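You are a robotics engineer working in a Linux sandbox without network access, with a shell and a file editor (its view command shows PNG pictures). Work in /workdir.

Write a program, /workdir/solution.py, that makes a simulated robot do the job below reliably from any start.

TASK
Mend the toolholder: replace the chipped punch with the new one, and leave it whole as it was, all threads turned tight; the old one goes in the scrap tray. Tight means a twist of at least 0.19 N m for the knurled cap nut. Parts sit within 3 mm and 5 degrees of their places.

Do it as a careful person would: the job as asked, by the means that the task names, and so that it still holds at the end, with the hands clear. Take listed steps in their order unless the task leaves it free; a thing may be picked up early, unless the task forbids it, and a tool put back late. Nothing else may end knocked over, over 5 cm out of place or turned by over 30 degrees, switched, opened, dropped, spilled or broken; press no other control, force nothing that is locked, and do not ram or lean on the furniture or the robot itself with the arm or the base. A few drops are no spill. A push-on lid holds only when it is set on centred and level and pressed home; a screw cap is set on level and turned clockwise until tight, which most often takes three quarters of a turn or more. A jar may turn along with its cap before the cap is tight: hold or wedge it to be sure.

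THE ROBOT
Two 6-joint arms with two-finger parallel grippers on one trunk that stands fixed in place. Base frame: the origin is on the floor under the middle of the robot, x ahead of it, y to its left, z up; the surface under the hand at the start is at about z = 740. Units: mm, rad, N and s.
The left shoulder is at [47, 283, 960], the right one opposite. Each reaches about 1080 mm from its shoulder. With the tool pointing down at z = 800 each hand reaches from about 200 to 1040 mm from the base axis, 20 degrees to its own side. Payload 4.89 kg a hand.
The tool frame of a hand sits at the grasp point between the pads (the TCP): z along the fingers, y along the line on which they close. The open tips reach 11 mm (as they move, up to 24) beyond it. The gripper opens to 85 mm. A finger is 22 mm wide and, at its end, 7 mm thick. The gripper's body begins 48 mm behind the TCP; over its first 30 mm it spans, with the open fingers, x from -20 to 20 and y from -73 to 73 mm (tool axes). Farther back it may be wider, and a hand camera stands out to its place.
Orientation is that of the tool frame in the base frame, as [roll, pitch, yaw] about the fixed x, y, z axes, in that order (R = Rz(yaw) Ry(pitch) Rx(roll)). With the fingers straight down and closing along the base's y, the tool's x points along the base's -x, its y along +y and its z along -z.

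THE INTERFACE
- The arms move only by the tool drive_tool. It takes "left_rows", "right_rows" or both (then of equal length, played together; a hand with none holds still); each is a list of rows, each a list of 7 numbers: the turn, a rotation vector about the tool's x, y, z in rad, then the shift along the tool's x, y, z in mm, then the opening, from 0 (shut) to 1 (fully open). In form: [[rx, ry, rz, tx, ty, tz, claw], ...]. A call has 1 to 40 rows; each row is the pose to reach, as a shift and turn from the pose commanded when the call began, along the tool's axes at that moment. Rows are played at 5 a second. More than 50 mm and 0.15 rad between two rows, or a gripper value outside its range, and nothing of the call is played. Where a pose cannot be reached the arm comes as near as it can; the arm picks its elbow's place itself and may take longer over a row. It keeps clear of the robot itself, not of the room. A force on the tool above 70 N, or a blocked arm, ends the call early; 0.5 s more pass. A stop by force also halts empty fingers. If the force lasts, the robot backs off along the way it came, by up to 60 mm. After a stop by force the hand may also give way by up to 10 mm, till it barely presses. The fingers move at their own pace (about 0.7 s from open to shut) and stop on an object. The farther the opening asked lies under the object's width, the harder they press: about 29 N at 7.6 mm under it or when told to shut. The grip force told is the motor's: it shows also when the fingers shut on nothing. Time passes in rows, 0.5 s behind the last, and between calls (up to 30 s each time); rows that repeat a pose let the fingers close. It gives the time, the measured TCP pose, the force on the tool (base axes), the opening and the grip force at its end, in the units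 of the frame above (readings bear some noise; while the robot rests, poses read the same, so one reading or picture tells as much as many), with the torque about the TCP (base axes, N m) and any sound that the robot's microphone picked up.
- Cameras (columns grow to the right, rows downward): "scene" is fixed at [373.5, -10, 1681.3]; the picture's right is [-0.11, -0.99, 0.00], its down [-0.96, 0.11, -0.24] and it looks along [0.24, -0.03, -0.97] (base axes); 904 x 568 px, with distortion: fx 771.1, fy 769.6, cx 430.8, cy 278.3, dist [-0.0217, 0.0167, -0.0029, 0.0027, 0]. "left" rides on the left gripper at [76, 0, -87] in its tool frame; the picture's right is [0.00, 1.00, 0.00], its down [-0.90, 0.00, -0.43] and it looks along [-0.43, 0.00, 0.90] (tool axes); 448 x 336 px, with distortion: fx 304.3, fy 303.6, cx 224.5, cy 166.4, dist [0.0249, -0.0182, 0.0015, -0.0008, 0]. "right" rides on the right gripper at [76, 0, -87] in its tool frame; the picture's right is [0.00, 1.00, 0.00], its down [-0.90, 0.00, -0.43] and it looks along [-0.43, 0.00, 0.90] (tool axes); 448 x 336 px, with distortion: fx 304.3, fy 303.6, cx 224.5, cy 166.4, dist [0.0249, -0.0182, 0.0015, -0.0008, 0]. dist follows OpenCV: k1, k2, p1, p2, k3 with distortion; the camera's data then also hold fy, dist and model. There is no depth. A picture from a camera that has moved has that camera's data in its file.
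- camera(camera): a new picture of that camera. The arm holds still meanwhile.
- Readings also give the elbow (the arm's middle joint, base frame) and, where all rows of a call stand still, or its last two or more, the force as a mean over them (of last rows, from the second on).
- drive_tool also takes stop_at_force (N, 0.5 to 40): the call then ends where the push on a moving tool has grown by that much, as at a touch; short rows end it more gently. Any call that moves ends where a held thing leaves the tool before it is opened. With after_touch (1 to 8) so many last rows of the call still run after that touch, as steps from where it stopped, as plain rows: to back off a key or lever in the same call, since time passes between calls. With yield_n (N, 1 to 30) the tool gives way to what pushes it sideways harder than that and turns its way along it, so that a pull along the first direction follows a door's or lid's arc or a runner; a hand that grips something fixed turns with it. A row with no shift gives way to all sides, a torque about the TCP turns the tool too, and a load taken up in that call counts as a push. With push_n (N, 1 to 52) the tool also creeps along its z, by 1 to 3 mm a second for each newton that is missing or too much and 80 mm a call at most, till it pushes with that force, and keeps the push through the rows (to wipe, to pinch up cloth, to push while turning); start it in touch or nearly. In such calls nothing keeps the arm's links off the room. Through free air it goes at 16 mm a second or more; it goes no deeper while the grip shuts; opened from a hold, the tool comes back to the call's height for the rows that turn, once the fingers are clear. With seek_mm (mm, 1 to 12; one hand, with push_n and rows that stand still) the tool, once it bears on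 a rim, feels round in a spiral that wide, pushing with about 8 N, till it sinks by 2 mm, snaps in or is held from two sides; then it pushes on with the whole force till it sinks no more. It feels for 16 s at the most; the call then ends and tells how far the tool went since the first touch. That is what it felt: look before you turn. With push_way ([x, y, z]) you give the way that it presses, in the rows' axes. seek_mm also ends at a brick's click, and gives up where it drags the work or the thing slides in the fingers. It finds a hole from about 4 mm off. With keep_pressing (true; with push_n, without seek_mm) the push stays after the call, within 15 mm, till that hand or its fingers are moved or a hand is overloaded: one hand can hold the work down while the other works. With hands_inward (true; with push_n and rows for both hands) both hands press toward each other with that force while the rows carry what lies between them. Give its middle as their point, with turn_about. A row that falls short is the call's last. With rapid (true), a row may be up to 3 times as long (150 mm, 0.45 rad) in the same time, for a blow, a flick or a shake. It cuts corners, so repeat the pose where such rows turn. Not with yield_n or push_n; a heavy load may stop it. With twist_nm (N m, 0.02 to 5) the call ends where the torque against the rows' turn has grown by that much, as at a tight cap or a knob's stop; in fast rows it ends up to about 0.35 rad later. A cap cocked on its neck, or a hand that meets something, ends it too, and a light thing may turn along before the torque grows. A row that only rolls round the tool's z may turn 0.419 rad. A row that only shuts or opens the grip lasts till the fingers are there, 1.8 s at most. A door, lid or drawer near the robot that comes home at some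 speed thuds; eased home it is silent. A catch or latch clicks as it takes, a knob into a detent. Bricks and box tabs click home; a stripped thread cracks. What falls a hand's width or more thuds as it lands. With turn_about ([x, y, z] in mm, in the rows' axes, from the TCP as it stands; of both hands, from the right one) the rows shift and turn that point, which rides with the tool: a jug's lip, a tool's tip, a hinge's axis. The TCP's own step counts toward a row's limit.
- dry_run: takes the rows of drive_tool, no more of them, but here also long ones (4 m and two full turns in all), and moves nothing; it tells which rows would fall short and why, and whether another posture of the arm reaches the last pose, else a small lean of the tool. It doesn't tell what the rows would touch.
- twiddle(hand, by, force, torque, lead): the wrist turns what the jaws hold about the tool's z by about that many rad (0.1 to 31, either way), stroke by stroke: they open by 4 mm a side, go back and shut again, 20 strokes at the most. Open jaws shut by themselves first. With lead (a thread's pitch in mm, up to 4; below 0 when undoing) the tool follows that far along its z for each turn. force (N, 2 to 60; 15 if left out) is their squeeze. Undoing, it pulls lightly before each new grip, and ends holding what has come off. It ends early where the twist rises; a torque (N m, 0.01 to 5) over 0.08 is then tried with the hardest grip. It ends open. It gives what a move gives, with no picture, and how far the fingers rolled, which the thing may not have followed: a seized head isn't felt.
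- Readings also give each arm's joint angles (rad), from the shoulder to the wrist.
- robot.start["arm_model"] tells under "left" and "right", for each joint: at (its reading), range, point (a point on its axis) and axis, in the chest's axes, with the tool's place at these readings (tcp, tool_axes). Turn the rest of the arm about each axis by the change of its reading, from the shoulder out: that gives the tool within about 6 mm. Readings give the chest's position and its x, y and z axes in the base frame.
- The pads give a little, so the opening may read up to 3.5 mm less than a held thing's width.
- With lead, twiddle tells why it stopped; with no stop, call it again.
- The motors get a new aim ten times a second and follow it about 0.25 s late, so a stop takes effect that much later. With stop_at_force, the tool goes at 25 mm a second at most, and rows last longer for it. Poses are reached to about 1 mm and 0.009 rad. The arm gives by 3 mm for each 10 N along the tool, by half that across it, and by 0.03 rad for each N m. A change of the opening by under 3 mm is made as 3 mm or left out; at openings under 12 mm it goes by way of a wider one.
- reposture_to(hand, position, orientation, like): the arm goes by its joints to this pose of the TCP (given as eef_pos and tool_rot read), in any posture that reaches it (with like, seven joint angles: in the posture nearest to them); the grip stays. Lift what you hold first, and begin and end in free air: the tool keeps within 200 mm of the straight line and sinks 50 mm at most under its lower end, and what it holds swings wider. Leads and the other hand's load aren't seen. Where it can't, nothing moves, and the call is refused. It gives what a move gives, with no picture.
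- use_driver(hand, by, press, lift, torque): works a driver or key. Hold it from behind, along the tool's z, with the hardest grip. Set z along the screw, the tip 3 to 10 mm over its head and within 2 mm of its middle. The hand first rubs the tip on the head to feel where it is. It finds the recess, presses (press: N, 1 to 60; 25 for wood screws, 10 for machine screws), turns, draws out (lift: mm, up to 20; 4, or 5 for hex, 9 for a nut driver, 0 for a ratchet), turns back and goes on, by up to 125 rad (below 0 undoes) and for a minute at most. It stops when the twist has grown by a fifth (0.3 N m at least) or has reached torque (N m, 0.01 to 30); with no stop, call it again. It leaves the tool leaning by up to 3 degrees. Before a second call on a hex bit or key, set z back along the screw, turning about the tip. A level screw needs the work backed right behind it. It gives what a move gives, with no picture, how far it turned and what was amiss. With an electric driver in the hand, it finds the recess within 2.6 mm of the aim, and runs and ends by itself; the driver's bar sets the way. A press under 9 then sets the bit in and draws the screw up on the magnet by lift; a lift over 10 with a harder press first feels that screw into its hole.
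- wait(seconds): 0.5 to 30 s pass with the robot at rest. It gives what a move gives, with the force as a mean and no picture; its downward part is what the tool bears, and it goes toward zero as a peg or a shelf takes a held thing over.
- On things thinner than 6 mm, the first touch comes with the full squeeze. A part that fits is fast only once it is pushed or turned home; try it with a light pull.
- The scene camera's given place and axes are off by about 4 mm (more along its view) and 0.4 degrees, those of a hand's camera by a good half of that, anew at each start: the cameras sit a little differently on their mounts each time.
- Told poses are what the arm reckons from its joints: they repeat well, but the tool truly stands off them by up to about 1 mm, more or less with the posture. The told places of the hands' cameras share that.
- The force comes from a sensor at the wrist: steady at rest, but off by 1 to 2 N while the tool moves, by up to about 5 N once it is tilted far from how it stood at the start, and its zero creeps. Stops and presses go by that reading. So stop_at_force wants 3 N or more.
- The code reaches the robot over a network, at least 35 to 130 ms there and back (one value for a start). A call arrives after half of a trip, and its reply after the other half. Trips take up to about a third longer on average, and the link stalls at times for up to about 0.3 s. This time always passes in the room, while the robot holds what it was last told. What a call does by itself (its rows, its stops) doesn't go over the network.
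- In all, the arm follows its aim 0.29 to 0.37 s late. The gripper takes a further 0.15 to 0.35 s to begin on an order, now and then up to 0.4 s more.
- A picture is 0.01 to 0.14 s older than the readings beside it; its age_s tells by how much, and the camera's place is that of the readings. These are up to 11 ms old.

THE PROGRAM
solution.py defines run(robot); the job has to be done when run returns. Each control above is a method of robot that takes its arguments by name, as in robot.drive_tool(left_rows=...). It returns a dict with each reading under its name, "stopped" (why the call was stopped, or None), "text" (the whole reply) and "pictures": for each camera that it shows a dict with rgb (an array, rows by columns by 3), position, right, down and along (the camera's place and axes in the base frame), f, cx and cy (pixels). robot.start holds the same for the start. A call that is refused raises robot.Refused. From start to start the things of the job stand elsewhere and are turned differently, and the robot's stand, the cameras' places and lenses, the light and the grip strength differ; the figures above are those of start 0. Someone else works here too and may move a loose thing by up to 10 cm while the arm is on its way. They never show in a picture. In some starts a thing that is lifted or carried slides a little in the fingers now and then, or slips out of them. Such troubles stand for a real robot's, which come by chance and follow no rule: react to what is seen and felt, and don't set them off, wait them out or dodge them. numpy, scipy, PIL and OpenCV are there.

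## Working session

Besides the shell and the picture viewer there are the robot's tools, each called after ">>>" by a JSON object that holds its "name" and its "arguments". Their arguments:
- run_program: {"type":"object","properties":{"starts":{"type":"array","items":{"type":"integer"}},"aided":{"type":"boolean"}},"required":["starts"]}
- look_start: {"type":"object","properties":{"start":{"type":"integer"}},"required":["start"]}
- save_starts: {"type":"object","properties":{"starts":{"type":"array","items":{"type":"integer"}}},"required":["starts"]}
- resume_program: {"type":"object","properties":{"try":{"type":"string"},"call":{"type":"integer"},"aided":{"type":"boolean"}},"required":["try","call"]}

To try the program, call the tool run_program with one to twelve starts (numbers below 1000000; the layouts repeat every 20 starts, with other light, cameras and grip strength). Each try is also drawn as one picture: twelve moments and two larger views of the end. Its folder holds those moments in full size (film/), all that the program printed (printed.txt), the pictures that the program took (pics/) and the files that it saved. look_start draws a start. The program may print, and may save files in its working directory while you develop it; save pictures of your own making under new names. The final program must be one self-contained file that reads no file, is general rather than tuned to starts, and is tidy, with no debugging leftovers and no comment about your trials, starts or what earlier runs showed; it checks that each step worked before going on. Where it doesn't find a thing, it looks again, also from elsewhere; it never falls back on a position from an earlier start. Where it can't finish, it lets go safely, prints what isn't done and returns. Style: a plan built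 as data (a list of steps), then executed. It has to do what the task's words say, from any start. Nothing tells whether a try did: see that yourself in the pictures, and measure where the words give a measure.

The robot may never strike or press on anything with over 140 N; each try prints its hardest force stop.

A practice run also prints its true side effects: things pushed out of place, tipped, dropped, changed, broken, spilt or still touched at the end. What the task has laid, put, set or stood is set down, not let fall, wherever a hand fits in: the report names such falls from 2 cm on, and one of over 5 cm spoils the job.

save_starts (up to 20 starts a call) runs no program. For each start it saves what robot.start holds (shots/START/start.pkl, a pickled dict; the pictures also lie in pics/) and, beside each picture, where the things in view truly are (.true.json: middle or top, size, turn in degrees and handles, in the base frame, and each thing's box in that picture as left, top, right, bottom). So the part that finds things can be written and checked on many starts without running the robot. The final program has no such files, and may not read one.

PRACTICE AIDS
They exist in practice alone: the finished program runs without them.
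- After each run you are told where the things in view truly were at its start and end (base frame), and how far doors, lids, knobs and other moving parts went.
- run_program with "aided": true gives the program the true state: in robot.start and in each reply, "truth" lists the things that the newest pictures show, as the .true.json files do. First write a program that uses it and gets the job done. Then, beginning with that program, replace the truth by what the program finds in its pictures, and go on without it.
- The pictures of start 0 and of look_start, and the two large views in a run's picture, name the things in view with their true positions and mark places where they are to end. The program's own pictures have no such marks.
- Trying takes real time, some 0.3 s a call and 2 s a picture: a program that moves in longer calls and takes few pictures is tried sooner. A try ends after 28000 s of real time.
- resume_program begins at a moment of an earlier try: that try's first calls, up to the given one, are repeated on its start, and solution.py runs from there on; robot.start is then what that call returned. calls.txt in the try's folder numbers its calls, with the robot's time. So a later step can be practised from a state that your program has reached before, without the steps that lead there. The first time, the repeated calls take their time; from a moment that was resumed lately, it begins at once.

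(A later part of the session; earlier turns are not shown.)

```bash
cd /workdir && cat src/3_arm.py src/4_bench.py
```

```text
# ------------------------------------------------------------------------------------------- the arm

def reach_of_tips(opening):
    """How far the fingertips reach beyond the TCP."""
    return float(np.interp(opening, [0, 12, 21, 31, 40, 49, 65, 85], [23.8, 24.2, 23.9, 23.4, 22.3, 20.9, 17.5, 10.6]))


def block(*spans, spacing=7.0):
    return grid(*(np.linspace(a, b, 2 + int(abs(b - a) / spacing)) for a, b in spans))


def fingers(opening, tip):
    """Blocks of points that fill the fingers, in the tool frame; the first two are the tips."""
    inner = opening / 2
    blocks = [block((-11, 11), (inner, inner + 7.5), (tip - 12, tip)),
              block((-11, 11), (inner, inner + 17), (tip - 38, tip - 14)),
              block((-16, 16), (inner + 6, max(inner + 30, 55)), (-48, tip - 38), spacing=10)]
    return [each * [1, side, 1] for each in blocks for side in (-1, 1)]


HAND_BODY = np.vstack([block((-20, 20), (-73, 73), (-78, -48), spacing=11),
                       block((30, 97), (-22, 22), (-120, -74), spacing=13),
                       block((-58, -30), (-22, 22), (-132, -98), spacing=13),
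                       *(circle(45, z)[::14, :3] for z in range(-200, -79, 20))])
WRIST_HOUSING = 56 * unit(grid((-1, 0, 1), (-1, 0, 1), (-1, 0)))


class Arm:
    """One arm. `aim` is the pose last commanded, to which the robot relates the rows of the next call."""

    def __init__(self, robot, side):
        self.robot, self.side = robot, side
        self.sign = 1 if side == 'left' else -1
        self.shoulder = np.array([60.0, 420.0 * self.sign, 960.0])
        self.read(robot.start)
        self.aim, self.opening = self.pose.copy(), min(self.width, FULL_OPEN)

    def read(self, reply):
        side = self.side
        self.pose = pose(reply[side + '_eef_pos'], turn('xyz', reply[side + '_tool_rot']))
        self.twist, self.width = reply[side + '_ft_torque'][2], reply[side + '_width']
        self.stopped = reply.get('stopped')

    def bearing(self, tool):
        """The heading of the plane in which the upper arm and forearm work."""
        wrist = apply(tool, [0, 0, -242]) - self.shoulder
        return math.atan2(wrist[1], wrist[0]) + self.sign * math.asin(min(1.0, 134 / math.hypot(*wrist[:2])))

    def wrist_angles(self, tool):
        """Bearing, pitch, roll and spin, which follow the joints and so do not wrap round on a way."""
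        bearing = self.bearing(tool)
        local = turn('z', -bearing) @ tool[:3, :3] @ FINGERS_DOWN
        return np.array([bearing, *Rot.from_matrix(local).as_euler('YXZ')])

    def wrist_joints(self, tool):
        """The middles of the wrist's joints, the forearm's end last."""
        bearing, pitch = self.wrist_angles(tool)[:2]
        ahead, aside, _ = turn('ZY', [bearing, pitch]).T
        last = apply(tool, [0, 0, -242])
        return [last, last - 100 * ahead, last - 100 * ahead + 134 * self.sign * aside]

    def stretch(self, tool):
        return np.linalg.norm(self.wrist_joints(tool)[-1] - self.shoulder)

    def reaches(self, tool):
        return self.stretch(tool) < 808 and abs(self.wrist_angles(tool)[3]) < WRIST_LIMIT - 0.1

    def hull(self, tool, opening, held_width):
        """Points that fill the hand and wrist; the tips are taken as far out as when they hold that width."""
        hand = apply(tool, np.vstack(fingers(opening, reach_of_tips(held_width)) + [HAND_BODY]))
        return np.vstack([hand] + [joint + WRIST_HOUSING for joint in self.wrist_joints(tool)])

    def upright(self, point, spin):
        """The pose with the fingers straight down and the hand spun so far from the arm's plane."""
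        return pose(point, turn('z', self.bearing(pose(point, FINGERS_DOWN)) + spin) @ FINGERS_DOWN)

    def line(self, start, goal, step):
        a, b = self.wrist_angles(start), self.wrist_angles(goal)
        swing = np.abs(b - a)[1:3].sum() + abs(b[0] + b[3] - a[0] - a[3])
        count = max(1, math.ceil(np.linalg.norm(goal[:3, 3] - start[:3, 3]) / step), math.ceil(swing / 0.135))
        frames = []
        for share in np.arange(1, count + 1) / count:
            angles = a + share * (b - a)
            frames.append(pose(start[:3, 3] + share * (goal[:3, 3] - start[:3, 3]),
                               turn('z', angles[0]) @ turn('YXZ', angles[1:]) @ FINGERS_DOWN))
        return frames

    def play(self, frames, **options):
        """Drive through the poses; False if the robot stopped on the way."""
        planned = self.aim
        for first in range(0, len(frames), 40):
            start, back = self.aim, np.linalg.inv(planned)
            steps = [back @ frame for frame in frames[first:first + 40]]
            rows = [[*Rot.from_matrix(step[:3, :3]).as_rotvec(), *step[:3, 3], self.opening / FULL_OPEN] for step in steps]
            self.read(self.robot.drive_tool(**{self.side + '_rows': np.array(rows).tolist()}, **options))
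            planned, self.aim = planned @ steps[-1], start @ steps[-1]
            if self.stopped and "row's line" in self.stopped:
                way = unit(self.aim[:3, 3] - start[:3, 3])
                self.aim[:3, 3] = start[:3, 3] + way * ((self.pose[:3, 3] - start[:3, 3]) @ way)
            elif self.stopped or 'push_n' in options:
                self.aim = self.pose.copy()
            if self.stopped:
                return False
        return True

    def go(self, *goals, step=45.0):
        """A move through free air. The readings there pull `aim` back, should it have drifted."""
        frames = [self.aim]
        for goal in goals:
            frames += self.line(frames[-1], goal, step)
        if not self.play(frames[1:] + frames[-1:]):
            return False
        error = Rot.from_matrix(self.pose[:3, :3] @ self.aim[:3, :3].T).as_rotvec()
        self.aim = pose(self.aim[:3, 3] + 0.25 * (self.pose[:3, 3] - self.aim[:3, 3]),
                        Rot.from_rotvec(0.25 * error).as_matrix() @ self.aim[:3, :3])
        return True

    def feel(self, z, force, step=4.0):
        """Go straight up or down to that height; True if something is met on the way."""
        return not self.play(self.line(self.aim, at_height(self.aim, z), step), stop_at_force=force)

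    def jaws(self, opening):
        self.opening = float(np.clip(opening, 0, FULL_OPEN))
        self.play([self.aim])

    def spin(self, angle, rise=0.0, step=0.4, **options):
        """Turn the upright hand anticlockwise as seen from above, by a full turn at most."""
        shares = np.linspace(0, 1, math.ceil(abs(angle) / step) + 1)[1:]
        return self.play([self.aim @ pose([0, 0, -rise * share], turn('z', -angle * share)) for share in shares], **options)



# ----------------------------------------------------------------------------------------- the bench

class Bench:
    """What is known of the board and the things on it. `holder` lies on the board, on the holder's axis;
    `bumps` are where the fingertips met something unforeseen."""

    def __init__(self, holder):
        self.holder, self.tray, self.places, self.bumps = holder, None, {}, []
        self.place_holder(holder, (OLD, SLEEVE, WASHER, NUT))

    def place_holder(self, holder, stack=()):
        for part, frame in self.places.items():
            if self.on_axis(frame):
                self.places[part] = at_height(holder, frame[2, 3])
        self.holder, self.centre, self.z = holder, holder[:3, 3], holder[2, 3]
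        self.places.update({part: self.seat(part) for part in stack})

    def seat(self, part):
        return moved(self.holder, part.seat * UP)

    def on_axis(self, frame):
        return frame is not None and apart(frame[:3, 3], self.centre) < 1e-3

    def covered(self, part):
        """Whether the holder holds something in this part's place or over it."""
        return any(other is not part and other.width >= part.width and self.on_axis(frame)
                   for other, frame in self.places.items())

    def may_hold(self, part, middles):
        """Which of these points could be the middle of that part, unless it is seated in the holder."""
        x, y, z = apply(np.linalg.inv(self.holder), middles).T
        possible = (x > -330) & (x < BOARD_HALF[0] + 75) & (abs(y) < 460) & (part.solid | (np.hypot(x, y) > 10) | (z > 66))
        for other, frame in self.places.items():
            if other is not part and (part.solid == other.solid or not self.on_axis(frame)):
                possible &= np.linalg.norm(middles - other.middle(frame), axis=1) > 12
        return possible

    def in_tray(self, part, frame):
        x, y, z = apply(np.linalg.inv(self.tray), part.middle(frame))
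        return abs(x) < TRAY_HALF[0] - 7 and abs(y) < TRAY_HALF[1] - 7 and z < TRAY_FLOOR + part.length / 2 + 4


class Relief:
    """A map of how high the bench is, one pixel to the mm, leaving out one part."""

    def __init__(self, bench, without=None):
        self.z, self.to_map = bench.z, pose([400, 520, 0]) @ np.linalg.inv(bench.holder)
        bodies = [apply(bench.holder, grid((-x, x), (-y, y), [top]))
                  for x, y, top in ((*BOARD_HALF, 0), (44, 37, 7), (23, 60, 7), (36.5, 52.5, PLATE_TOP))]
        bodies += [apply(bench.holder, circle(17.7, NECK_TOP)[:, :3]), *bench.bumps]
        if bench.tray is not None:
            x, y = TRAY_HALF
            bodies.append(apply(bench.tray, grid((-x, x), (-y, y), [TRAY_FLOOR])))
            for wall in (grid((x - 4, x), (-y, y), [TRAY_RIM]), grid((-x, x), (y - 4, y), [TRAY_RIM])):
                bodies += [apply(bench.tray, wall), apply(bench.tray, wall * [-1, -1, 1])]
        leaflet = 400 + BOARD_HALF[0] + LEAFLET_GAP
        for part, frame in bench.places.items():
            x, _, z = apply(self.to_map @ frame, part.hull).T
            leaflet = max(leaflet, (x - (z + BOARD_THICKNESS) / LEAFLET_SLOPE).max())
            if part is not without:
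                bodies += [apply(frame, drum) for drum in part.slices]
        heights = np.full((1040, 800), -BOARD_THICKNESS, np.float32)
        for body in sorted((apply(self.to_map, body) for body in bodies), key=lambda body: body[:, 2].max()):
            cv2.fillConvexPoly(heights, cv2.convexHull(np.int32(np.rint(body[:, :2]))), float(body[:, 2].max()))
        slope = ((np.arange(800) - leaflet) * LEAFLET_SLOPE).clip(0, LEAFLET_HEIGHT) - BOARD_THICKNESS
        self.firm, self.maps = heights, {0: np.maximum(heights, np.float32(slope))}

    def at(self, image, points):
        columns, rows = np.rint(apply(self.to_map, points)[..., :2]).astype(int).clip(0, (799, 1039)).T
        return image[rows, columns]

    def ground(self, points, margin=0):
        """The z of the bench under points, with every thing made wider by the margin."""
        if margin not in self.maps:
            disc = cv2.getStructuringElement(cv2.MORPH_ELLIPSE, (2 * margin + 1,) * 2)
            self.maps[margin] = cv2.dilate(self.maps[0], disc)
        return self.z + self.at(self.maps[margin], points)

    def firm_ground(self, points):
        """The z of the bench under points, without the leaflet, whose place is known only roughly."""
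        return self.z + self.at(self.firm, points)

    def clearance(self, part, frame):
        points = apply(frame, part.hull)
        return (points[:, 2] - self.firm_ground(points)).min()

    def gap(self, points, margin=0):
        return (points[:, 2] - self.ground(points, margin)).min()

    def room(self, points):
        """How much side room the points have, up to 12 mm; 0 if they touch something."""
        room = 0
        for margin in (1, 3, 6, 12):
            if self.gap(points, margin) < 0.7:
                break
            room = margin
        return room

    def plausibility(self, part, frame):
        """How well a pose suits the bench, up to 1: a part rests on something, and leans only against something."""
        touching = 1 - 0.3 * ramp(abs(self.clearance(part, frame)), 2.5, 9)
        if part.is_stable(frame):
            return touching
        return touching * (0.88 if np.ptp(self.ground(apply(frame, part.hull), 3)) > 2 else 0.7)

    def openness(self, points, z):
        """How far each point is from anything higher than z."""
        return self.at(cv2.distanceTransform(np.uint8(self.z + self.maps[0] < z), cv2.DIST_L2, 5), points)


def candidates(part, views, bench, random):
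    """Rough poses of a part at up to three places in the pictures, as (likeness, frame), the best first."""
    ground = Relief(bench, part).firm_ground
    middles, axes = (np.vstack(each) for each in zip(*(guesses(part, view, ground, random) for view in views)))
    keep, found = bench.may_hold(part, middles), []
    for score, frame in climb(part, views, middles[keep], axes[keep], random) if keep.any() else ():
        if all(apart(part.middle(frame), part.middle(other)) > 25 for _, other in found):
            found.append((score, frame))
    return found[:3]


def best_of(part, views, bench, rough):
    """The best exact pose that the rough ones lead to, as (score, frame)."""
    frames, relief = [frame for each in rough for frame in settle(part, views, each)], Relief(bench, part)
    middles = np.array([part.middle(frame) for frame in frames])
    scores = likeness(part, views, middles, np.array(frames)[:, :3, 2], 1) * bench.may_hold(part, middles)
    scores *= [agreement(part, views, frame) * relief.plausibility(part, frame) for frame in frames]
    return scores.max(), frames[scores.argmax()]


def recognise(part, views, bench, guess, random):
    """The part's exact pose in close pictures, as (score, frame): first its place, then how it lies there."""
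    _, frame = best_of(part, views, bench, [guess] + [each for _, each in candidates(part, views, bench, random)])
    rough = [frame]
    for centre in (frame, guess) if np.linalg.norm(part.middle(guess) - part.middle(frame)) > 6 else (frame,):
        middles, axes = part.middle(centre) + 4 * random.normal(size=(5000, 3)), unit(random.normal(size=(5000, 3)))
        rough += [each for _, each in climb(part, views, middles, axes, random)[:4]]
    return best_of(part, views, bench, rough)


Move = namedtuple('Move', 'start grip goal')


def poses_alike(part, frame):
    """The frames that describe the same pose of the part and in which a grip closes level."""
    count = 24 if abs(frame[2, 2]) > 0.999 else 2
    frames = [frame @ pose([0, 0, 0], turn('z', 2 * math.pi * k / count)) for k in range(count)]
    if part.two_way and count == 2:
        frames += [each @ pose(part.length * UP, turn('y', math.pi)) for each in frames]
    return frames


def plain_grip(part):
    """The tool in the frame of a part that is gripped from straight above."""
    return pose(part.grip * UP, FINGERS_DOWN)


@lru_cache(maxsize=None)
def slanted_grips(part):
    """Other grips as (worth, tool in the part's frame): the more of the part between the pads, the better."""
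    tip, grips = reach_of_tips(part.width), []
    axis = grid([0], [0], np.arange(part.rings[0][1] + 3 if part.solid else 0, part.length) + 0.5)
    for lean in np.radians(np.arange(-165, 181, 15)):
        rotation = turn('y', lean) @ FINGERS_DOWN
        for depth, share in grid(np.arange(-13, 7), (0.35, 0.55, 0.75)):
            tcp = share * part.length * UP - (tip + depth) * rotation[:, 2]
            x, _, z = ((axis - tcp) @ rotation).T
            held = axis[(abs(x) < 11) & (z < tip) & (z > tip - 36), 2]
            if len(held) >= min(8, 0.6 * part.length) and ((part.hull - tcp) @ rotation[:, 2]).min() > -42:
                grips.append((min(len(held), 22) - 0.15 * abs(held.mean() - 0.45 * part.length), pose(tcp, rotation)))
    return grips


def slant(tool):
    return math.pi - tilt_of(tool)


def ease(arm, relief, tool, opening, held_width):
    """How well the hand fits at a pose, by its room, its spin and the arm's stretch; 0 if it does not."""
    if slant(tool) > STEEPEST_TOOL or not arm.reaches(tool) or not arm.reaches(moved(tool, 95 * UP)):
        return 0
    room = relief.room(arm.hull(tool, opening, held_width))
    return room and room + 6 + tool[1, 1] - arm.stretch(tool) / 200


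def best_frame(arm, relief, part, frames, grip):
    """Of the frames, the one in which the hand fits best with that grip; None if it fits in none."""
    eases = [ease(arm, relief, frame @ grip, part.width + JAW_PLAY, part.width) for frame in frames]
    return frames[np.argmax(eases)] if max(eases) > 0 else None


def first_goal(arm, relief, part, goals, grip):
    """The first of the goals, each a list of frames, that can be reached with that grip."""
    frames = (best_frame(arm, relief, part, goal, grip) for goal in goals)
    return next((frame for frame in frames if frame is not None), None)


def plan_move(arm, relief, part, frame, goals, slanted=True):
    """How to take the part from its frame to one of the goals, as a Move; None if there is no way."""
    starts, grips = poses_alike(part, frame), [plain_grip(part)]
    if slanted and goals:
        def cost(entry):
            steepest = max(min(slant(each @ entry[1]) for each in frames[:4]) for frames in (starts, goals[0]))
            return 30 * steepest - entry[0]
        grips += [grip for _, grip in sorted(slanted_grips(part), key=cost)]
    for grip in grips:
        start = best_frame(arm, relief, part, starts, grip)
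        goal = None if start is None else first_goal(arm, relief, part, goals, grip)
        if goal is not None:
            return Move(start, grip, goal)
    return None


def plan_drag(arm, relief, part, frame):
    """How to draw a part into the open with the shut fingertips on it: (the tool there, the shift) or None."""
    points, middle = apply(frame, part.hull), part.middle(frame)
    ways = np.array([turn('z', heading)[0] for heading in np.radians(np.arange(0, 360, 20))])
    paths = points + (ways[:, None] * np.array([6, 18, DRAG])[:, None])[:, :, None]
    openness = relief.openness(paths.reshape(-1, 3), points[:, 2].min() + 3).reshape(paths.shape[:3]).clip(0, 25)
    top = points[np.hypot(*(points - middle).T[:2]) < max(11, part.width / 2), 2].max()
    for way in ways[np.argsort(-(openness.min(2) + openness.mean(2)).sum(1))[:6]]:
        for ahead in (0, 5):
            point = [*(middle + ahead * way)[:2], top + reach_of_tips(0)]
            tools = [arm.upright(point, spin) for spin in np.linspace(-2.8, 2.8, 23)]
            eases = [min(ease(arm, relief, moved(tool, shift * way), 0, 0) for shift in (0, DRAG)) for tool in tools]
            if max(eases) > 0:
                return tools[np.argmax(eases)], DRAG * way
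    return None


def standing(part, point):
    """A goal: the part upright on that point."""
    return poses_alike(part, pose(point))


def lying(part, point, headings=range(0, 360, 15)):
    """A goal: the part on its side over that point, its top pointing to one of the headings (in degrees)."""
    tilt = part.lying_tilt
    frame = part.placed(part.rest_height(tilt) * UP, turn('y', tilt)[:, 2])
    return [pose(point, turn('z', heading)) @ each
            for heading in np.radians(headings) for each in poses_alike(part, frame)[:2]]
```

```bash
cd /workdir && cat src/5_job.py src/6_plan.py
```

```text
# ------------------------------------------------------------------------------------------- the job

SURVEY = [(0, 0), (50, 170), (50, -170), (-150, 110), (-150, -110), (0, 340), (0, -340)]
Held = namedtuple('Held', 'part grip')


class Job:
    """The robot's skills at this bench. The steps of PLAN return True once their end is seen or felt."""

    def __init__(self, robot):
        self.robot = robot
        self.arms = [Arm(robot, side) for side in ('left', 'right')]
        self.arm, self.bench, self.held = self.arms[0], None, None
        self.mount, self.white = np.eye(4), 190.0
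        self.random = np.random.default_rng(1)
        self.set_down, self.setbacks = set(), 0

    # Moving

    def stand_aside(self, arm):
        arm.go(arm.upright([450, 520 * arm.sign, TABLE_Z + 340], 0))

    def check_move(self, done):
        """After a move: whatever was held must still be held, and nothing may have stopped the arm."""
        if self.held and abs(self.arm.width - self.held.part.width) > 3 or 'left the tool' in (self.arm.stopped or ''):
            raise Mishap(f'the {self.held.part.name} slipped out' if self.held else 'something slipped out')
        if not done:
            raise Mishap('the arm was stopped: ' + self.arm.stopped)

    def travel(self, goal, opening=None):
        """Rise, and go across until the hand is at or above the goal."""
        arm, held = self.arm, self.held
        opening = arm.opening if opening is None else opening
        relief, level = Relief(self.bench, held and held.part), -math.inf
        for tool in [arm.aim] + arm.line(arm.aim, goal, 12):
            points = arm.hull(tool, max(opening, arm.opening), min(opening, arm.opening))
            if held:
                points = np.vstack([points, apply(tool @ np.linalg.inv(held.grip), held.part.hull)])
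            gap = relief.gap(points, 12) if held else min(relief.gap(points, 12), points[:, 2].min() - self.bench.z - 110)
            level = max(level, tool[2, 3] - gap + 8)
        if held and level > arm.aim[2, 3]:
            self.check_move(not arm.feel(level, 9, 5))
        elif level > arm.aim[2, 3] + 1:
            self.check_move(arm.go(at_height(arm.aim, level), step=30))
        arm.opening = opening
        self.check_move(arm.go(at_height(goal, max(level, goal[2, 3])), step=30 if held else 45))

    def gauge(self, opening, lowest):
        """How high the top of the stack is that the fingertips meet at that opening, round the holder's axis."""
        arm, tips = self.arm, reach_of_tips(opening)
        self.travel(pose(self.bench.centre + (120 + tips) * UP, self.bench.holder[:3, :3] @ FINGERS_DOWN), opening)
        met = arm.feel(self.bench.z + lowest - 7 + tips, 4, 3)
        return arm.pose[2, 3] - tips - self.bench.z if met else 0.0

    # Looking

    def take_picture(self):
        arm = self.arm
        view = View(self.robot.camera(camera=arm.side)['pictures'][arm.side], self.mount, self.white)
        for points in fingers(arm.width - 4, reach_of_tips(arm.width) + 2):
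            view.cover(apply(arm.pose, points * [1.1, 1, 1]))
        return view

    def scene(self):
        return View(self.robot.camera(camera='scene')['pictures']['scene'])

    def look(self, target, height, spin=0.0):
        """A picture from that height over the target, or from as near to there as the arm gets."""
        point = np.array([*target[:2], self.bench.z + height])
        back = 10 * unit((self.arm.shoulder - point) * [1, 1, 0])
        tools = (self.arm.upright(point + k * back, spin) for k in range(60))
        self.travel(next(tool for tool in tools if self.arm.reaches(moved(tool, 10 * UP))), FULL_OPEN)
        return self.take_picture()

    def survey(self, near):
        """Pictures of the whole board and round it, beginning near a point, then again from other sides."""
        targets = sorted(apply(self.bench.holder, np.column_stack([SURVEY, np.zeros(len(SURVEY))])),
                         key=lambda target: apart(target, near))
        for spin in (0.3, -1.2):
            for target in targets:
                yield self.look(target, 210, spin)

    def inspect(self, part, guess):
        """The part's exact pose from two close pictures round a guess; None if it is not there."""
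        for _ in range(3):
            target = part.middle(guess)
            views = [self.look(target, 135, (0, 0.9, -0.9)[self.setbacks % 3] + spin) for spin in (-0.55, 0.55)]
            score, guess = recognise(part, views, self.bench, guess, self.random)
            if score < part.doubt:
                return None
            if apart(part.middle(guess), target) < 30:
                break
        gap = Relief(self.bench, part).clearance(part, guess)
        return moved(guess, -gap * UP) if abs(gap) < (4.5 if part.is_stable(guess) else 2) else guess

    def hunt(self, part, near):
        tried = []
        for view in self.survey(near):
            for score, guess in candidates(part, [view], self.bench, self.random):
                if score > 0.25 and all(apart(part.middle(guess), place) > 20 for place in tried):
                    tried.append(part.middle(guess))
                    frame = self.inspect(part, guess)
                    if frame is not None:
                        return frame
        return None

    def feel_for(self, part):
        """The part's pose if it is the top one in the holder, found by touch; else None."""
        if self.bench.covered(part):
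            return None
        top = self.gauge(0 if part.solid else 15, part.seat + part.length)
        if top < part.seat + part.length - 2.5:
            return None
        frame = moved(self.bench.holder, (top - part.length) * UP)
        hanging = None if part.solid or top < 84 else self.inspect(part, frame)
        return frame if hanging is None else hanging

    def straighten(self, part):
        """Pinch over the neck from two sides, which rights a punch that leans in the bore; then feel for it."""
        arm, bench = self.arm, self.bench
        if not part.solid or bench.covered(part):
            return None
        for heading in (0, math.pi / 2):
            tool = pose(bench.centre + (NECK_TOP + 31) * UP, turn('z', heading) @ bench.holder[:3, :3] @ FINGERS_DOWN)
            self.travel(tool, 66)
            if arm.feel(tool[2, 3], 5, 5):
                return None
            arm.jaws(part.width - SQUEEZE)
            caught = arm.width > part.width - 3
            arm.jaws(66)
            if not caught:
                return None
        return self.feel_for(part)

    def find(self, part):
        """The part's pose now: where it was last, else in the holder, else anywhere round about."""
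        bench = self.bench
        last = bench.places.get(part)
        near = bench.centre if last is None else part.middle(last)
        seen = [] if last is None else [lambda: self.inspect(part, last)]
        felt = [] if last is None else [lambda: self.feel_for(part), lambda: self.straighten(part)]
        for way in (felt + seen if apart(near, bench.centre) < 15 else seen + felt) + [lambda: self.hunt(part, near)]:
            frame = way()
            if frame is not None:
                if apart(part.middle(frame), near) > 8:
                    bench.bumps.clear()
                bench.places[part] = frame
                return frame
        raise Stuck(f'the {part.name} is nowhere to be seen')

    def free_spots(self, part):
        """Bare places on the board, the handiest first. The same look measures the holder afresh."""
        bench = self.bench
        view = self.look(apply(bench.holder, [-30, 0, 0]), 200, 0.5)
        plate = fit(PLATE, [view], moved(bench.holder, PLATE_TOP * UP), [1, 1, 0, 0, 0, 0.02])
        if agreement(PLATE, [view], plate) > 0.7:
            bench.place_holder(moved(plate, -PLATE_TOP * UP))
        local = grid(np.arange(-92, 93, 8), np.arange(-200, 201, 8), [0])
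        spots = apply(bench.holder, local)
        pixels = view.project(spots[:, None] + np.vstack([circle(radius, 0)[::5, :3] for radius in (8, 20, 32)]))
        bare = sample(view.colours['blue'] * view.clear, pixels).mean(1)
        room = Relief(bench, part).openness(spots, bench.z + 1)
        worth = np.minimum(room, 62) + 60 * np.minimum(bare, 0.95) - 0.1 * np.hypot(*local.T[:2]) - 0.05 * local[:, 0]
        chosen = []
        for k in np.argsort(-worth):
            if room[k] > 28 and len(chosen) < 10 and all(apart(spots[k], other) > 30 for other in chosen):
                chosen.append(spots[k])
        return chosen

    # Handling

    def close_on(self, part, frame):
        """Shut the jaws on the part, which they centre between them."""
        arm = self.arm
        arm.jaws(part.width - SQUEEZE)
        if abs(arm.width - part.width) > 2.5:
            raise Mishap(f'the jaws did not close on the {part.name}')
        grip = np.linalg.inv(frame) @ pose(arm.pose[:3, 3], arm.aim[:3, :3])
        self.held = Held(part, moved(grip, -grip[:3, 1] * (grip[:3, 1] @ grip[:3, 3])))
        self.set_down.discard(part)
        self.bench.bumps.clear()

    def pick(self, part, frame, grip):
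        arm, tool = self.arm, frame @ grip
        self.travel(tool, part.width + JAW_PLAY)
        if arm.feel(tool[2, 3], 6, 5) and arm.pose[2, 3] > tool[2, 3] + 2:
            if not self.bench.on_axis(frame):
                tips = fingers(arm.width, reach_of_tips(arm.width))[:2]
                self.bench.bumps += [apply(arm.pose, tip) - 12 * UP for tip in tips]
            raise Mishap(f'something is in the way of the {part.name}')
        self.close_on(part, frame)

    def draw_clear(self, part, frame):
        """Slide a part that the jaws cannot get round into the open."""
        arm = self.arm
        self.bench.bumps.clear()
        plan = plan_drag(arm, Relief(self.bench, part), part, frame)
        if plan is None:
            raise Mishap(f'the hand cannot get at the {part.name}')
        tool, shift = plan
        self.travel(tool, 0)
        arm.feel(tool[2, 3] - 8, 4, 4)
        arm.play(arm.line(arm.aim, moved(arm.aim, shift), 4), push_n=4)
        self.bench.places[part] = moved(frame, 0.7 * shift)

    def release(self, frame):
        part, self.held = self.held.part, None
        self.arm.jaws(part.width + JAW_PLAY)
        self.bench.places[part] = frame

    def put(self, goal):
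        """Lower the held part until it rests on something, and let go."""
        arm, part = self.arm, self.held.part
        tool = goal @ self.held.grip
        self.travel(tool)
        self.bench.places[part] = goal
        met = arm.feel(tool[2, 3] + 10, 5, 5) or arm.feel(tool[2, 3] - 16, 4, 2)
        self.check_move(True)
        if met and arm.pose[2, 3] < tool[2, 3] + 14:
            self.set_down.add(part)
        self.release(goal)

    def put_aside(self, part):
        """Stand the part on a bare place of the board, or else lay it there so that it can be stood up next."""
        spots, bench = self.free_spots(part), self.bench
        frame, relief = bench.places[part], Relief(bench, part)
        if part is NUT and bench.on_axis(frame) and frame[2, 3] < bench.z + NUT.seat + THREAD_LENGTH + 2:
            self.unscrew(frame)
            goal = first_goal(self.arm, relief, part, [standing(part, spot) for spot in spots], self.held.grip)
            if goal is None:
                raise Mishap('there is no free place for the cap nut')
            return self.put(goal)
        for goals in ([standing(part, spot) for spot in spots], [lying(part, spot, range(105, 256, 15)) for spot in spots]):
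            plan = plan_move(self.arm, relief, part, frame, goals)
            if plan:
                self.pick(part, plan.start, plan.grip)
                return self.put(plan.goal)
        if bench.on_axis(frame):
            raise Mishap(f'the hand cannot get at the {part.name}')
        self.draw_clear(part, frame)

    def insert(self, part, frame, grip, seat):
        """Lower the part onto the holder, feeling for the way in where it catches."""
        arm, bench = self.arm, self.bench
        self.pick(part, frame, grip)
        tool = seat @ self.held.grip
        self.travel(tool)
        rest = tool[2, 3] + (THREAD_LENGTH if part is NUT else 0)
        for attempt in range(1 if part is NUT else 3):
            if attempt:
                arm.play([arm.aim] * 3, push_n=8, seek_mm=4)
                self.check_move(True)
            arm.feel(rest - 6, 6, 3)
            self.check_move(True)
            if arm.pose[2, 3] < rest + 4:
                break
        if arm.pose[2, 3] < rest + 9:
            return self.release(bench.seat(part))
        bench.places[part] = bench.seat(part)
        self.put(frame)
        self.free_spots(part)

    def grip_nut(self, z, spin):
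        """Open round the nut, turn the hand to that spin and shut it again; gives the twist read with open jaws."""
        arm, frame = self.arm, at_height(self.bench.holder, z)
        tool = arm.upright(frame[:3, 3] + NUT.grip * UP, spin)
        if self.held:
            self.release(frame)
            self.check_move(arm.spin(spin - arm.wrist_angles(arm.aim)[3]) and arm.go(tool))
        else:
            self.travel(tool, NUT.width + JAW_PLAY)
            if arm.feel(tool[2, 3], 6, 5):
                raise Mishap('something is in the way of the cap nut')
        idle = arm.twist
        self.close_on(NUT, frame)
        return idle

    def unscrew(self, frame):
        """Turn the nut off its thread, and end holding it."""
        z, rise = frame[2, 3], THREAD_PITCH * WRIST_STROKE / (2 * math.pi)
        for _ in range(max(1, math.ceil((self.bench.z + NUT.seat + THREAD_LENGTH - z) / rise))):
            self.grip_nut(z, -WRIST_STROKE / 2)
            self.check_move(self.arm.spin(WRIST_STROKE, rise))
            z += rise

    def twist_home(self, idle):
        """Turn the held nut on in small steps; True once it bears the twist."""
        arm = self.arm
        for _ in range(20):
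            if arm.twist - idle > TIGHT_TWIST or arm.wrist_angles(arm.aim)[3] < -WRIST_LIMIT:
                break
            arm.spin(-0.03)
        return arm.twist - idle > TIGHT_TWIST

    def screw_down(self, frame):
        """Turn the nut down until it is tight, quickly at first and slowly near its seat."""
        arm, z, seat = self.arm, frame[2, 3], self.bench.z + NUT.seat
        rise = THREAD_PITCH * WRIST_STROKE / (2 * math.pi)
        for _ in range(8):
            idle = self.grip_nut(z, WRIST_STROKE / 2)
            quick = WRIST_STROKE * np.clip((z - seat - 0.8) / rise, 0, 1)
            free = (arm.spin(-quick, step=0.3, push_n=4, twist_nm=0.15)
                    and arm.spin(quick - WRIST_STROKE, step=0.08, push_n=4, twist_nm=0.15))
            if not free and self.twist_home(idle):
                self.release(at_height(frame, seat))
                return True
            z = max(z - rise, seat)
        self.release(at_height(frame, z))
        return False

    def recover(self):
        """Let go of whatever is held where it cannot fall, and raise the hand."""
        arm = self.arm
        if self.held:
            part, grip = self.held
            if abs(arm.width - part.width) < 3 and 'left the tool' not in (arm.stopped or ''):
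                arm.feel(arm.aim[2, 3] - 200, 5, 3)
            frame = arm.pose @ np.linalg.inv(grip)
            middle = part.middle(frame)
            if apart(middle, self.bench.centre) < 15:
                self.release(self.bench.seat(part))
            else:
                middle[2] = Relief(self.bench, part).ground(middle) + part.rest_height(tilt_of(frame))
                self.release(part.placed(middle, frame[:3, 2]))
        elif arm.opening < arm.width + 3:
            arm.jaws(max(arm.width, arm.opening + SQUEEZE) + JAW_PLAY)
        if self.bench:
            arm.go(at_height(arm.aim, max(arm.aim[2, 3], self.bench.z + 135)), step=20)

    # Steps

    def overviews(self):
        """Pictures of the table: as it is, with the arms aside, and from each hand."""
        yield self.scene()
        for arm in self.arms:
            self.stand_aside(arm)
        yield self.scene()
        for arm in self.arms:
            for x in (560, 720):
                arm.go(arm.upright([x, 60 * arm.sign, TABLE_Z + 320], 0))
                yield View(self.robot.camera(camera=arm.side)['pictures'][arm.side])
            self.stand_aside(arm)

    def calibrate(self, views, slack):
        """Find the holder and how the camera sits on the hand, both from pictures of the holder's plate."""
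        plate = moved(self.bench.holder, PLATE_TOP * UP)
        values = adjust(PLATE, views, lambda values, view: np.linalg.inv(view.told @ nudge(values)) @ plate @ nudge(values[6:]),
                        [3, 3, 3, 0.006, 0.006, 0.006, 3, 3, slack, 0, 0, 0.02], (10, 8, 6, 4, 3, 2, 1.5, 1.5))
        self.mount, plate = nudge(values), plate @ nudge(values[6:])
        for view in views:
            view.frame = view.told @ self.mount
        self.bench.place_holder(moved(plate, -PLATE_TOP * UP), self.bench.places)
        steel = apply(plate, grid((-12, 0, 12), (-44, 44), [0]))
        self.white = np.percentile(np.vstack([sample(view.rgb, view.project(steel)) for view in views]), 60, axis=0)
        return agreement(PLATE, views, plate) > 0.65

    def measure_holder(self, holder):
        self.bench, self.mount = Bench(holder), np.eye(4)
        views = [self.look(self.bench.centre, 220, 0.5)]
        for holder in find_plates(views[0], self.bench.centre, 90)[:1]:
            self.bench = bench = Bench(holder)
            views += [self.look(bench.centre, 140, spin) for spin in (1.9, 0, -1.9)]
            if self.calibrate(views, 3):
                error = self.gauge(15, NUT.seat + NUT.length - 8) - NUT.seat - NUT.length
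                if abs(error) < 10:
                    bench.place_holder(moved(bench.holder, error * UP), bench.places)
                    return self.calibrate(views, 0)
        return False

    def find_holder(self):
        for view in self.overviews():
            for holder in find_plates(view, (700, 0), 450):
                left, right = self.arms
                near_enough = left.reaches(left.upright(holder[:3, 3] + 150 * UP, 0))
                self.arm, other = (left, right) if near_enough else (right, left)
                self.stand_aside(other)
                if self.measure_holder(holder):
                    return True
        raise Stuck('the toolholder is nowhere to be seen')

    def find_scrap_tray(self):
        bench = self.bench
        rough = find_tray(self.scene(), bench.z)
        rough = bench.tray if rough is None else rough
        near = bench.centre if rough is None else rough[:3, 3]
        for view in chain((self.look(near, 210, spin) for spin in (0, 0.6)), self.survey(near)):
            tray = find_tray(view, bench.z)
            if tray is not None:
                bench.tray = tray
                return True
        raise Stuck('the scrap tray is nowhere to be seen')

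    def find_spare(self):
        return self.find(NEW) is not None

    def take_off(self, part):
        if apart(part.middle(self.find(part)), self.bench.centre) < 70:
            self.put_aside(part)
        return apart(part.middle(self.bench.places[part]), self.bench.centre) >= 70

    def scrap(self, part):
        bench = self.bench
        frame = self.find(part)
        self.find_scrap_tray()
        inside = bench.in_tray(part, frame)
        if inside and part in self.set_down:
            return True
        floor = apply(bench.tray, TRAY_FLOOR * UP)
        for way in (lying, standing):
            plan = plan_move(self.arm, Relief(bench, part), part, frame, [way(part, floor)])
            if plan:
                self.pick(part, plan.start, plan.grip)
                self.put(plan.goal)
                return False
        if not inside:
            self.put_aside(part)
        return inside

    def fit_in(self, part):
        bench = self.bench
        frame = self.find(part)
        if bench.on_axis(frame):
            if frame[2, 3] < bench.z + part.seat + (THREAD_LENGTH if part is NUT else 0) + 1.8:
                return True
        elif tilt_of(frame) < 0.01:
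            plan = plan_move(self.arm, Relief(bench, part), part, frame, [poses_alike(part, bench.seat(part))], False)
            if plan:
                self.insert(part, *plan)
                return False
        self.put_aside(part)
        return False

    def tighten(self):
        bench = self.bench
        if not bench.on_axis(bench.places[NUT]) and not self.fit_in(NUT):
            return False
        tight = self.screw_down(bench.places[NUT])
        frame = self.find(NUT)
        if tight and -2 < frame[2, 3] - bench.z - NUT.seat < 1:
            return True
        self.put_aside(NUT)
        return False

    def withdraw(self):
        self.check_move(self.arm.go(at_height(self.arm.aim, self.bench.z + 220)))
        self.stand_aside(self.arm)
        return True


Step = namedtuple('Step', 'words action things')

PLAN = [
    Step('find the toolholder', Job.find_holder, ()),
    Step('find the scrap tray', Job.find_scrap_tray, ()),
    Step('find the new punch', Job.find_spare, ()),
    Step('unscrew the cap nut and put it aside', Job.take_off, (NUT,)),
    Step('take off the washer', Job.take_off, (WASHER,)),
    Step('take off the sleeve', Job.take_off, (SLEEVE,)),
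    Step('lay the chipped punch in the scrap tray', Job.scrap, (OLD,)),
    Step('put in the new punch', Job.fit_in, (NEW,)),
    Step('put the sleeve back', Job.fit_in, (SLEEVE,)),
    Step('put the washer back', Job.fit_in, (WASHER,)),
    Step('set the cap nut on', Job.fit_in, (NUT,)),
    Step('turn the cap nut tight', Job.tighten, ()),
    Step('see that the chipped punch still lies in the tray', Job.scrap, (OLD,)),
    Step('take the hand away', Job.withdraw, ()),
]


def carry_out(job, step):
    for _ in range(ROUNDS):
        try:
            if step.action(job, *step.things):
                return
        except Mishap as mishap:
            print(f'{step.words}: {mishap}; trying again')
            job.setbacks += 1
            job.recover()
    raise Stuck(f'it did not work in {ROUNDS} rounds')


def run(robot):
    job = Job(robot)
    for number, step in enumerate(PLAN):
        try:
            carry_out(job, step)
        except (Stuck, robot.Refused) as reason:
            job.recover()
            print(f'Stopped, because {reason}. Not done:', '; '.join(later.words for later in PLAN[number:]))
            return
    print('The toolholder is mended.')
```

```bash
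cd /workdir && cat dev/mk.sh dev/wrap.py dev/inj.py dev/res.py dev/o.sh dev/sum.sh dev/ed.py dev/ev2.py
```

```text
#!/bin/bash
cd /workdir; cat src/[1-6]_*.py "$@" > solution.py; python3 -c "import ast;ast.parse(open('solution.py').read())"


# ---- dev wrapper
import pickle, time, traceback, builtins
_run = run
_OUT = open('out.txt', 'w'); _LOG = []; _S = dict(clock=0, call=0, truth={})
_NAMES = {'punch':'new punch','chipped punch':'chipped punch','knurled cap nut':'cap nut','thrust washer':'washer','clamping sleeve':'sleeve','toolholder':'holder','scrap tray':'tray'}
np.set_printoptions(suppress=True, precision=1, linewidth=200)
def note(*a): builtins.print('[%d %.0f]' % (_S['call'], _S['clock']), *a, file=_OUT, flush=True)
def print(*a):
    note('PRINT', *a)
    if 'trying again' not in a[0]: builtins.print(*[str(x)[:110] for x in a])
def _f(x):
    if isinstance(x, Part): return x.name
    if isinstance(x, np.ndarray) and x.shape == (4, 4): return '%s t%.0f' % (x[:3, 3], math.degrees(tilt_of(x)))
    if isinstance(x, (float, np.floating)): return '%.2f' % x
    if isinstance(x, View): return 'view'
    if isinstance(x, (list, tuple)): return '(' + ', '.join(_f(y) for y in x[:3]) + ')' if len(x) < 4 else '[%d]' % len(x)
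    return str(x)
def _trace(owner, name):
    fn = getattr(owner, name)
    def w(self, *a, **k):
        t = time.process_time(); r = fn(self, *a, **k)
        extra = ''
        if name in ('inspect', 'feel_for') and r is not None and a[0].name in _S['truth']:
            T = _S['truth'][a[0].name]; extra = 'TRUE %s t%s err %s' % (T['centre'], T['tilt'], a[0].middle(r) - T['centre'])
        if name == 'measure_holder': extra = '%s mount %s white %s' % (_f(self.bench.holder), self.mount[:3, 3], self.white)
        note(name, *map(_f, a), '->', _f(r), extra, 'cpu %.1f' % (time.process_time() - t)); return r
    setattr(owner, name, w)
for _n in 'gauge inspect hunt close_on put draw_clear straighten insert measure_holder twist_home'.split(): _trace(Job, _n)
def _gtrace(name):
    fn = globals()[name]
    def w(part, views, *a):
        r = fn(part, views, *a); _LOG[-1].setdefault('asks', []).append((name, part.name, len(views), a[1] if name == 'recognise' else None))
        note(name, part.name, len(views), '->', _f(r)); return r
    globals()[name] = w
_gtrace('candidates'); _gtrace('recognise')
_tp = Job.take_picture
def _take(self):
    v = _tp(self); _LOG.append(dict(call=_S['call'], pic=_S['pic'], pose=self.arm.pose.copy(), width=self.arm.width, mount=self.mount, white=self.white, holder=self.bench.holder, tray=self.bench.tray,
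        places={p.name: f for p, f in self.bench.places.items()}, held=self.held and (self.held.part.name, self.held.grip), truth=dict(_S['truth']), seen=_S['seen'], step=_S['step'])); return v
Job.take_picture = _take
_co = carry_out
def carry_out(job, step):
    _S['job'] = job; _S['step'] = step.words; note('==', step.words); _co(job, step)
class _Robot:
    def __init__(self, r): self.r = r; self.start = r.start; self.Refused = r.Refused
    def __getattr__(self, n):
        def call(**k):
            if n == 'drive_tool' and 'inject' in globals(): k = inject(self.r, k)
            r = getattr(self.r, n)(**k); _S['call'] += 1; _S['clock'] = r.get('clock', _S['clock'])
            if _S.pop('cut', False): r = dict(r, stopped='the held thing left the tool')
            for t in r.get('truth', []):
                if t['name'] in _NAMES: _S['truth'][_NAMES[t['name']]] = t
            if n == 'camera': _S['pic'] = r['pictures'][k['camera']]; _S['seen'] = [_NAMES.get(t['name']) for t in r.get('truth', [])]
            if n == 'drive_tool':
                side = 'left' if 'left_rows' in k else 'right'
                if r['stopped'] or len(k) > 1 or len(k[side + '_rows']) == 1 or 'short' in r['text']:
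                    note('   drive', len(k[side + '_rows']), {a: b for a, b in k.items() if 'rows' not in a}, r[side + '_eef_pos'], 'F', r[side + '_force'], 'tw', r[side + '_ft_torque'][2], 'w', r[side + '_width'], (r['stopped'] or '')[:150], 'SHORT ' + r['text'][:300] if 'short' in r['text'] else '')
            return r
        return call
def run(robot):
    try: _run(_Robot(robot))
    except Exception: note(traceback.format_exc()); builtins.print('CRASH')
    finally: pickle.dump(_LOG, open('log.pkl', 'wb'))

_R = np.random.default_rng(); _DONE = {}
def inject(robot, k):
    job = _S.get('job')
    if not job or not job.held or 'push_n' in k: return k
    key = job.arm.side + '_rows'; rows = np.array(k[key]); name = job.held.part.name
    way = job.arm.aim[:3, :3] @ rows[-1, 3:6]
    chance = 0.55 if np.hypot(*way[:2]) > 30 else 0.1 if way[2] > 30 else 0
    tag = (name, _S['step'])
    if len(rows) < 3 or _DONE.get(tag, 0) >= 1 or _R.random() > chance: return k
    _DONE[tag] = _DONE.get(tag, 0) + 1
    cut = _R.integers(1, len(rows))
    rows = rows[:cut + 1]
    rows[-1] = rows[-2]; rows[-1, 6] = min(1, (job.held.part.width + 8) / 85)
    note('INJECT drop', name, cut)
    if _R.random() < 0.6:
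        rows[-1, :2] += _R.normal(size=2).clip(-1, 1) * 0.09; rows[-2, 6] = rows[-1, 6]
    _S['cut'] = True
    return dict(k, **{key: rows.tolist()})
_find = Job.find
def _moved_find(self, part):
    f = _find(self, part)
    if not self.bench.on_axis(f) and _R.random() < 0.12 and tilt_of(f) < 0.01 and 'find' not in _S['step']:
        g = moved(f, np.r_[_R.uniform(-70, 70, 2), 0])
        if abs(Relief(self.bench, part).gap(apply(g, part.hull), 6)) < 2:
            note('INJECT moved', part.name, _f(g)); self.bench.places[part] = f = g
    return f
Job.find = _moved_find
"""res.py RUN CALL [last step]: solution.py that goes on from that call with the logged state."""
import sys,pickle,subprocess,re,numpy as np
run,call=sys.argv[1],int(sys.argv[2]); L=pickle.load(open(f'/workdir/runs/{run}/log.pkl','rb'))
e=[e for e in L if e['call']>=call][0]
f=lambda a:'np.array(%r)'%(np.asarray(a).tolist(),)
open('/workdir/dev/x.py','w').write(f'''
_init = Job.__init__
def _resumed(self, robot):
    _init(self, robot); self.mount, self.white = {f(e['mount'])}, {f(e['white'])}
    self.bench = Bench({f(e['holder'])}); self.bench.tray = {f(e['tray'])}
    P = {{p.name: p for p in (OLD, NEW, SLEEVE, WASHER, NUT)}}
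    self.bench.places = {{{", ".join("P[%r]: %s"%(n,f(m)) for n,m in e['places'].items())}}}
Job.__init__ = _resumed
_k = [s.words for s in PLAN].index({e['step']!r})
PLAN[:] = PLAN[_k:_k + {int(sys.argv[3]) if len(sys.argv)>3 else 99}]
''')
subprocess.run(['/workdir/dev/mk.sh','dev/wrap.py','dev/x.py']+sys.argv[4:]); print(e['step'])
#!/bin/bash
# o.sh run from to
sed 's/(left hand): the force on the tool changed by as much as.*/touch/; s/stop_at_force/saf/; s/cpu [0-9.]*$//; s/; the commanded pose is now.*//' /workdir/runs/$1/out.txt | awk -v a=${2:-0} -v b=${3:-99999} '{c=substr($1,2)+0; if(c>=a&&c<=b) print}' | cut -c1-200
#!/bin/bash
for d in /workdir/runs/$1_*; do echo "#### $(basename $d)"; /workdir/dev/o.sh $(basename $d) | grep -E "INJECT|PRINT|draw_clear|hunt|Error|SHORT|-> None *$|inspect.* t[1-9]" | grep -vE "close_on|insert |put .* -> None|hunt new punch|slipped out" | sed 's/; trying again//; s/PRINT//' | cut -c1-175; done
def edit(p, pairs):
    s=open(p).read()
    for a,b in pairs:
        if isinstance(a,tuple):
            i=s.index(a[0]); j=s.index(a[1],i); s=s[:i]+b+s[j:]
        else:
            assert a in s,(p,a); s=s.replace(a,b)
    open(p,'w').write(s)
"""Offline scoring: every pair of close views x every loose part seen in both."""
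from lib import *
import os
from multiprocessing import Pool
def cases():
    out=[]
    for d in sorted(glob.glob('runs/01[1-9]_*')+glob.glob('runs/0[2-9][0-9]_*')):
        if not os.path.exists(d+'/log.pkl'): continue
        L=load(d); done=set()
        for i in range(1,len(L)):
            a,b=L[i-1],L[i]
            if b['call']-a['call']>3 or abs(a['pose'][2,3]-b['pose'][2,3])>6 or apart(a['pose'][:3,3],b['pose'][:3,3])>25 or b['pose'][2,3]>915 or 'holder' in b['step']: continue
            for n in PARTS:
                T=b['truth'].get(n)
                if not T or n not in a['seen'] or n not in b['seen']: continue
                if apart(T['centre'],b['holder'][:3,3])<15 or apart(T['centre'],b['pose'][:3,3])>45: continue
                key=(n,tuple(np.rint(np.array(T['centre'])/5)),T['tilt']//8)
                if key in done: continue
                done.add(key); out.append((d,i,n))
    return out
_c={}
def get(c):
    d,i,n=c
    if d not in _c: _c.clear(); _c[d]=load(d)
    L=_c[d]; return [view_of(L[i-1]),view_of(L[i])],bench_of(L[i]),PARTS[n],L[i]['truth'][n],L[i]
def one(c):
    views,bench,part,T,e=get(c); C=np.array(T['centre'],float)
    far=pose(bench.centre+[300,300,0])
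    t0=time.process_time()
    s,f=recognise(part,views,bench,far,np.random.default_rng(0)); t0=time.process_time()-t0
    tt=T['tilt']; tf=math.degrees(tilt_of(f))
    if part.two_way: tt=min(tt,180-tt)
    err=part.middle(f)-C
    hold=bench.may_hold; bench.may_hold=lambda p,m: hold(p,m)&(np.hypot(*(m-C)[:,:2].T)>35)
    s2,f2=recognise(part,views,bench,far,np.random.default_rng(0))
    ok=np.hypot(*err[:2])<2.6 and abs(err[2])<4 and abs(tt-tf)<9
    return c,e['call'],ok,s,s2,tt,tf,err,t0,part.middle(f2)-bench.centre
if __name__=='__main__':
    cs=[c for c in cases() if len(sys.argv)<2 or sys.argv[1] in c[2] or sys.argv[1]=='all']
    R=Pool(2).map(one,cs,chunksize=4)
    for n in PARTS:
        r=[x for x in R if x[0][2]==n]
        if not r: continue
        good=[x for x in r if x[2]]
        print(n,'%d/%d'%(len(good),len(r)),'true',np.round(sorted(x[3] for x in good)[:5],2),'med %.2f'%np.median([x[3] for x in good]),'false',np.round(sorted(x[4] for x in r)[::-1][:5],2),'err',np.abs([x[7] for x in good]).mean(0),'cpu %.1f'%np.mean([x[8] for x in r]))
        for x in r:
            if not x[2] or x[3]<x[4]*1.3: print('   ',x[0][0][5:],x[0][1],'call',x[1],'ok' if x[2] else 'BAD','s %.2f false %.2f tilt %d est %.0f'%x[3:7],x[7],x[9].round())
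```

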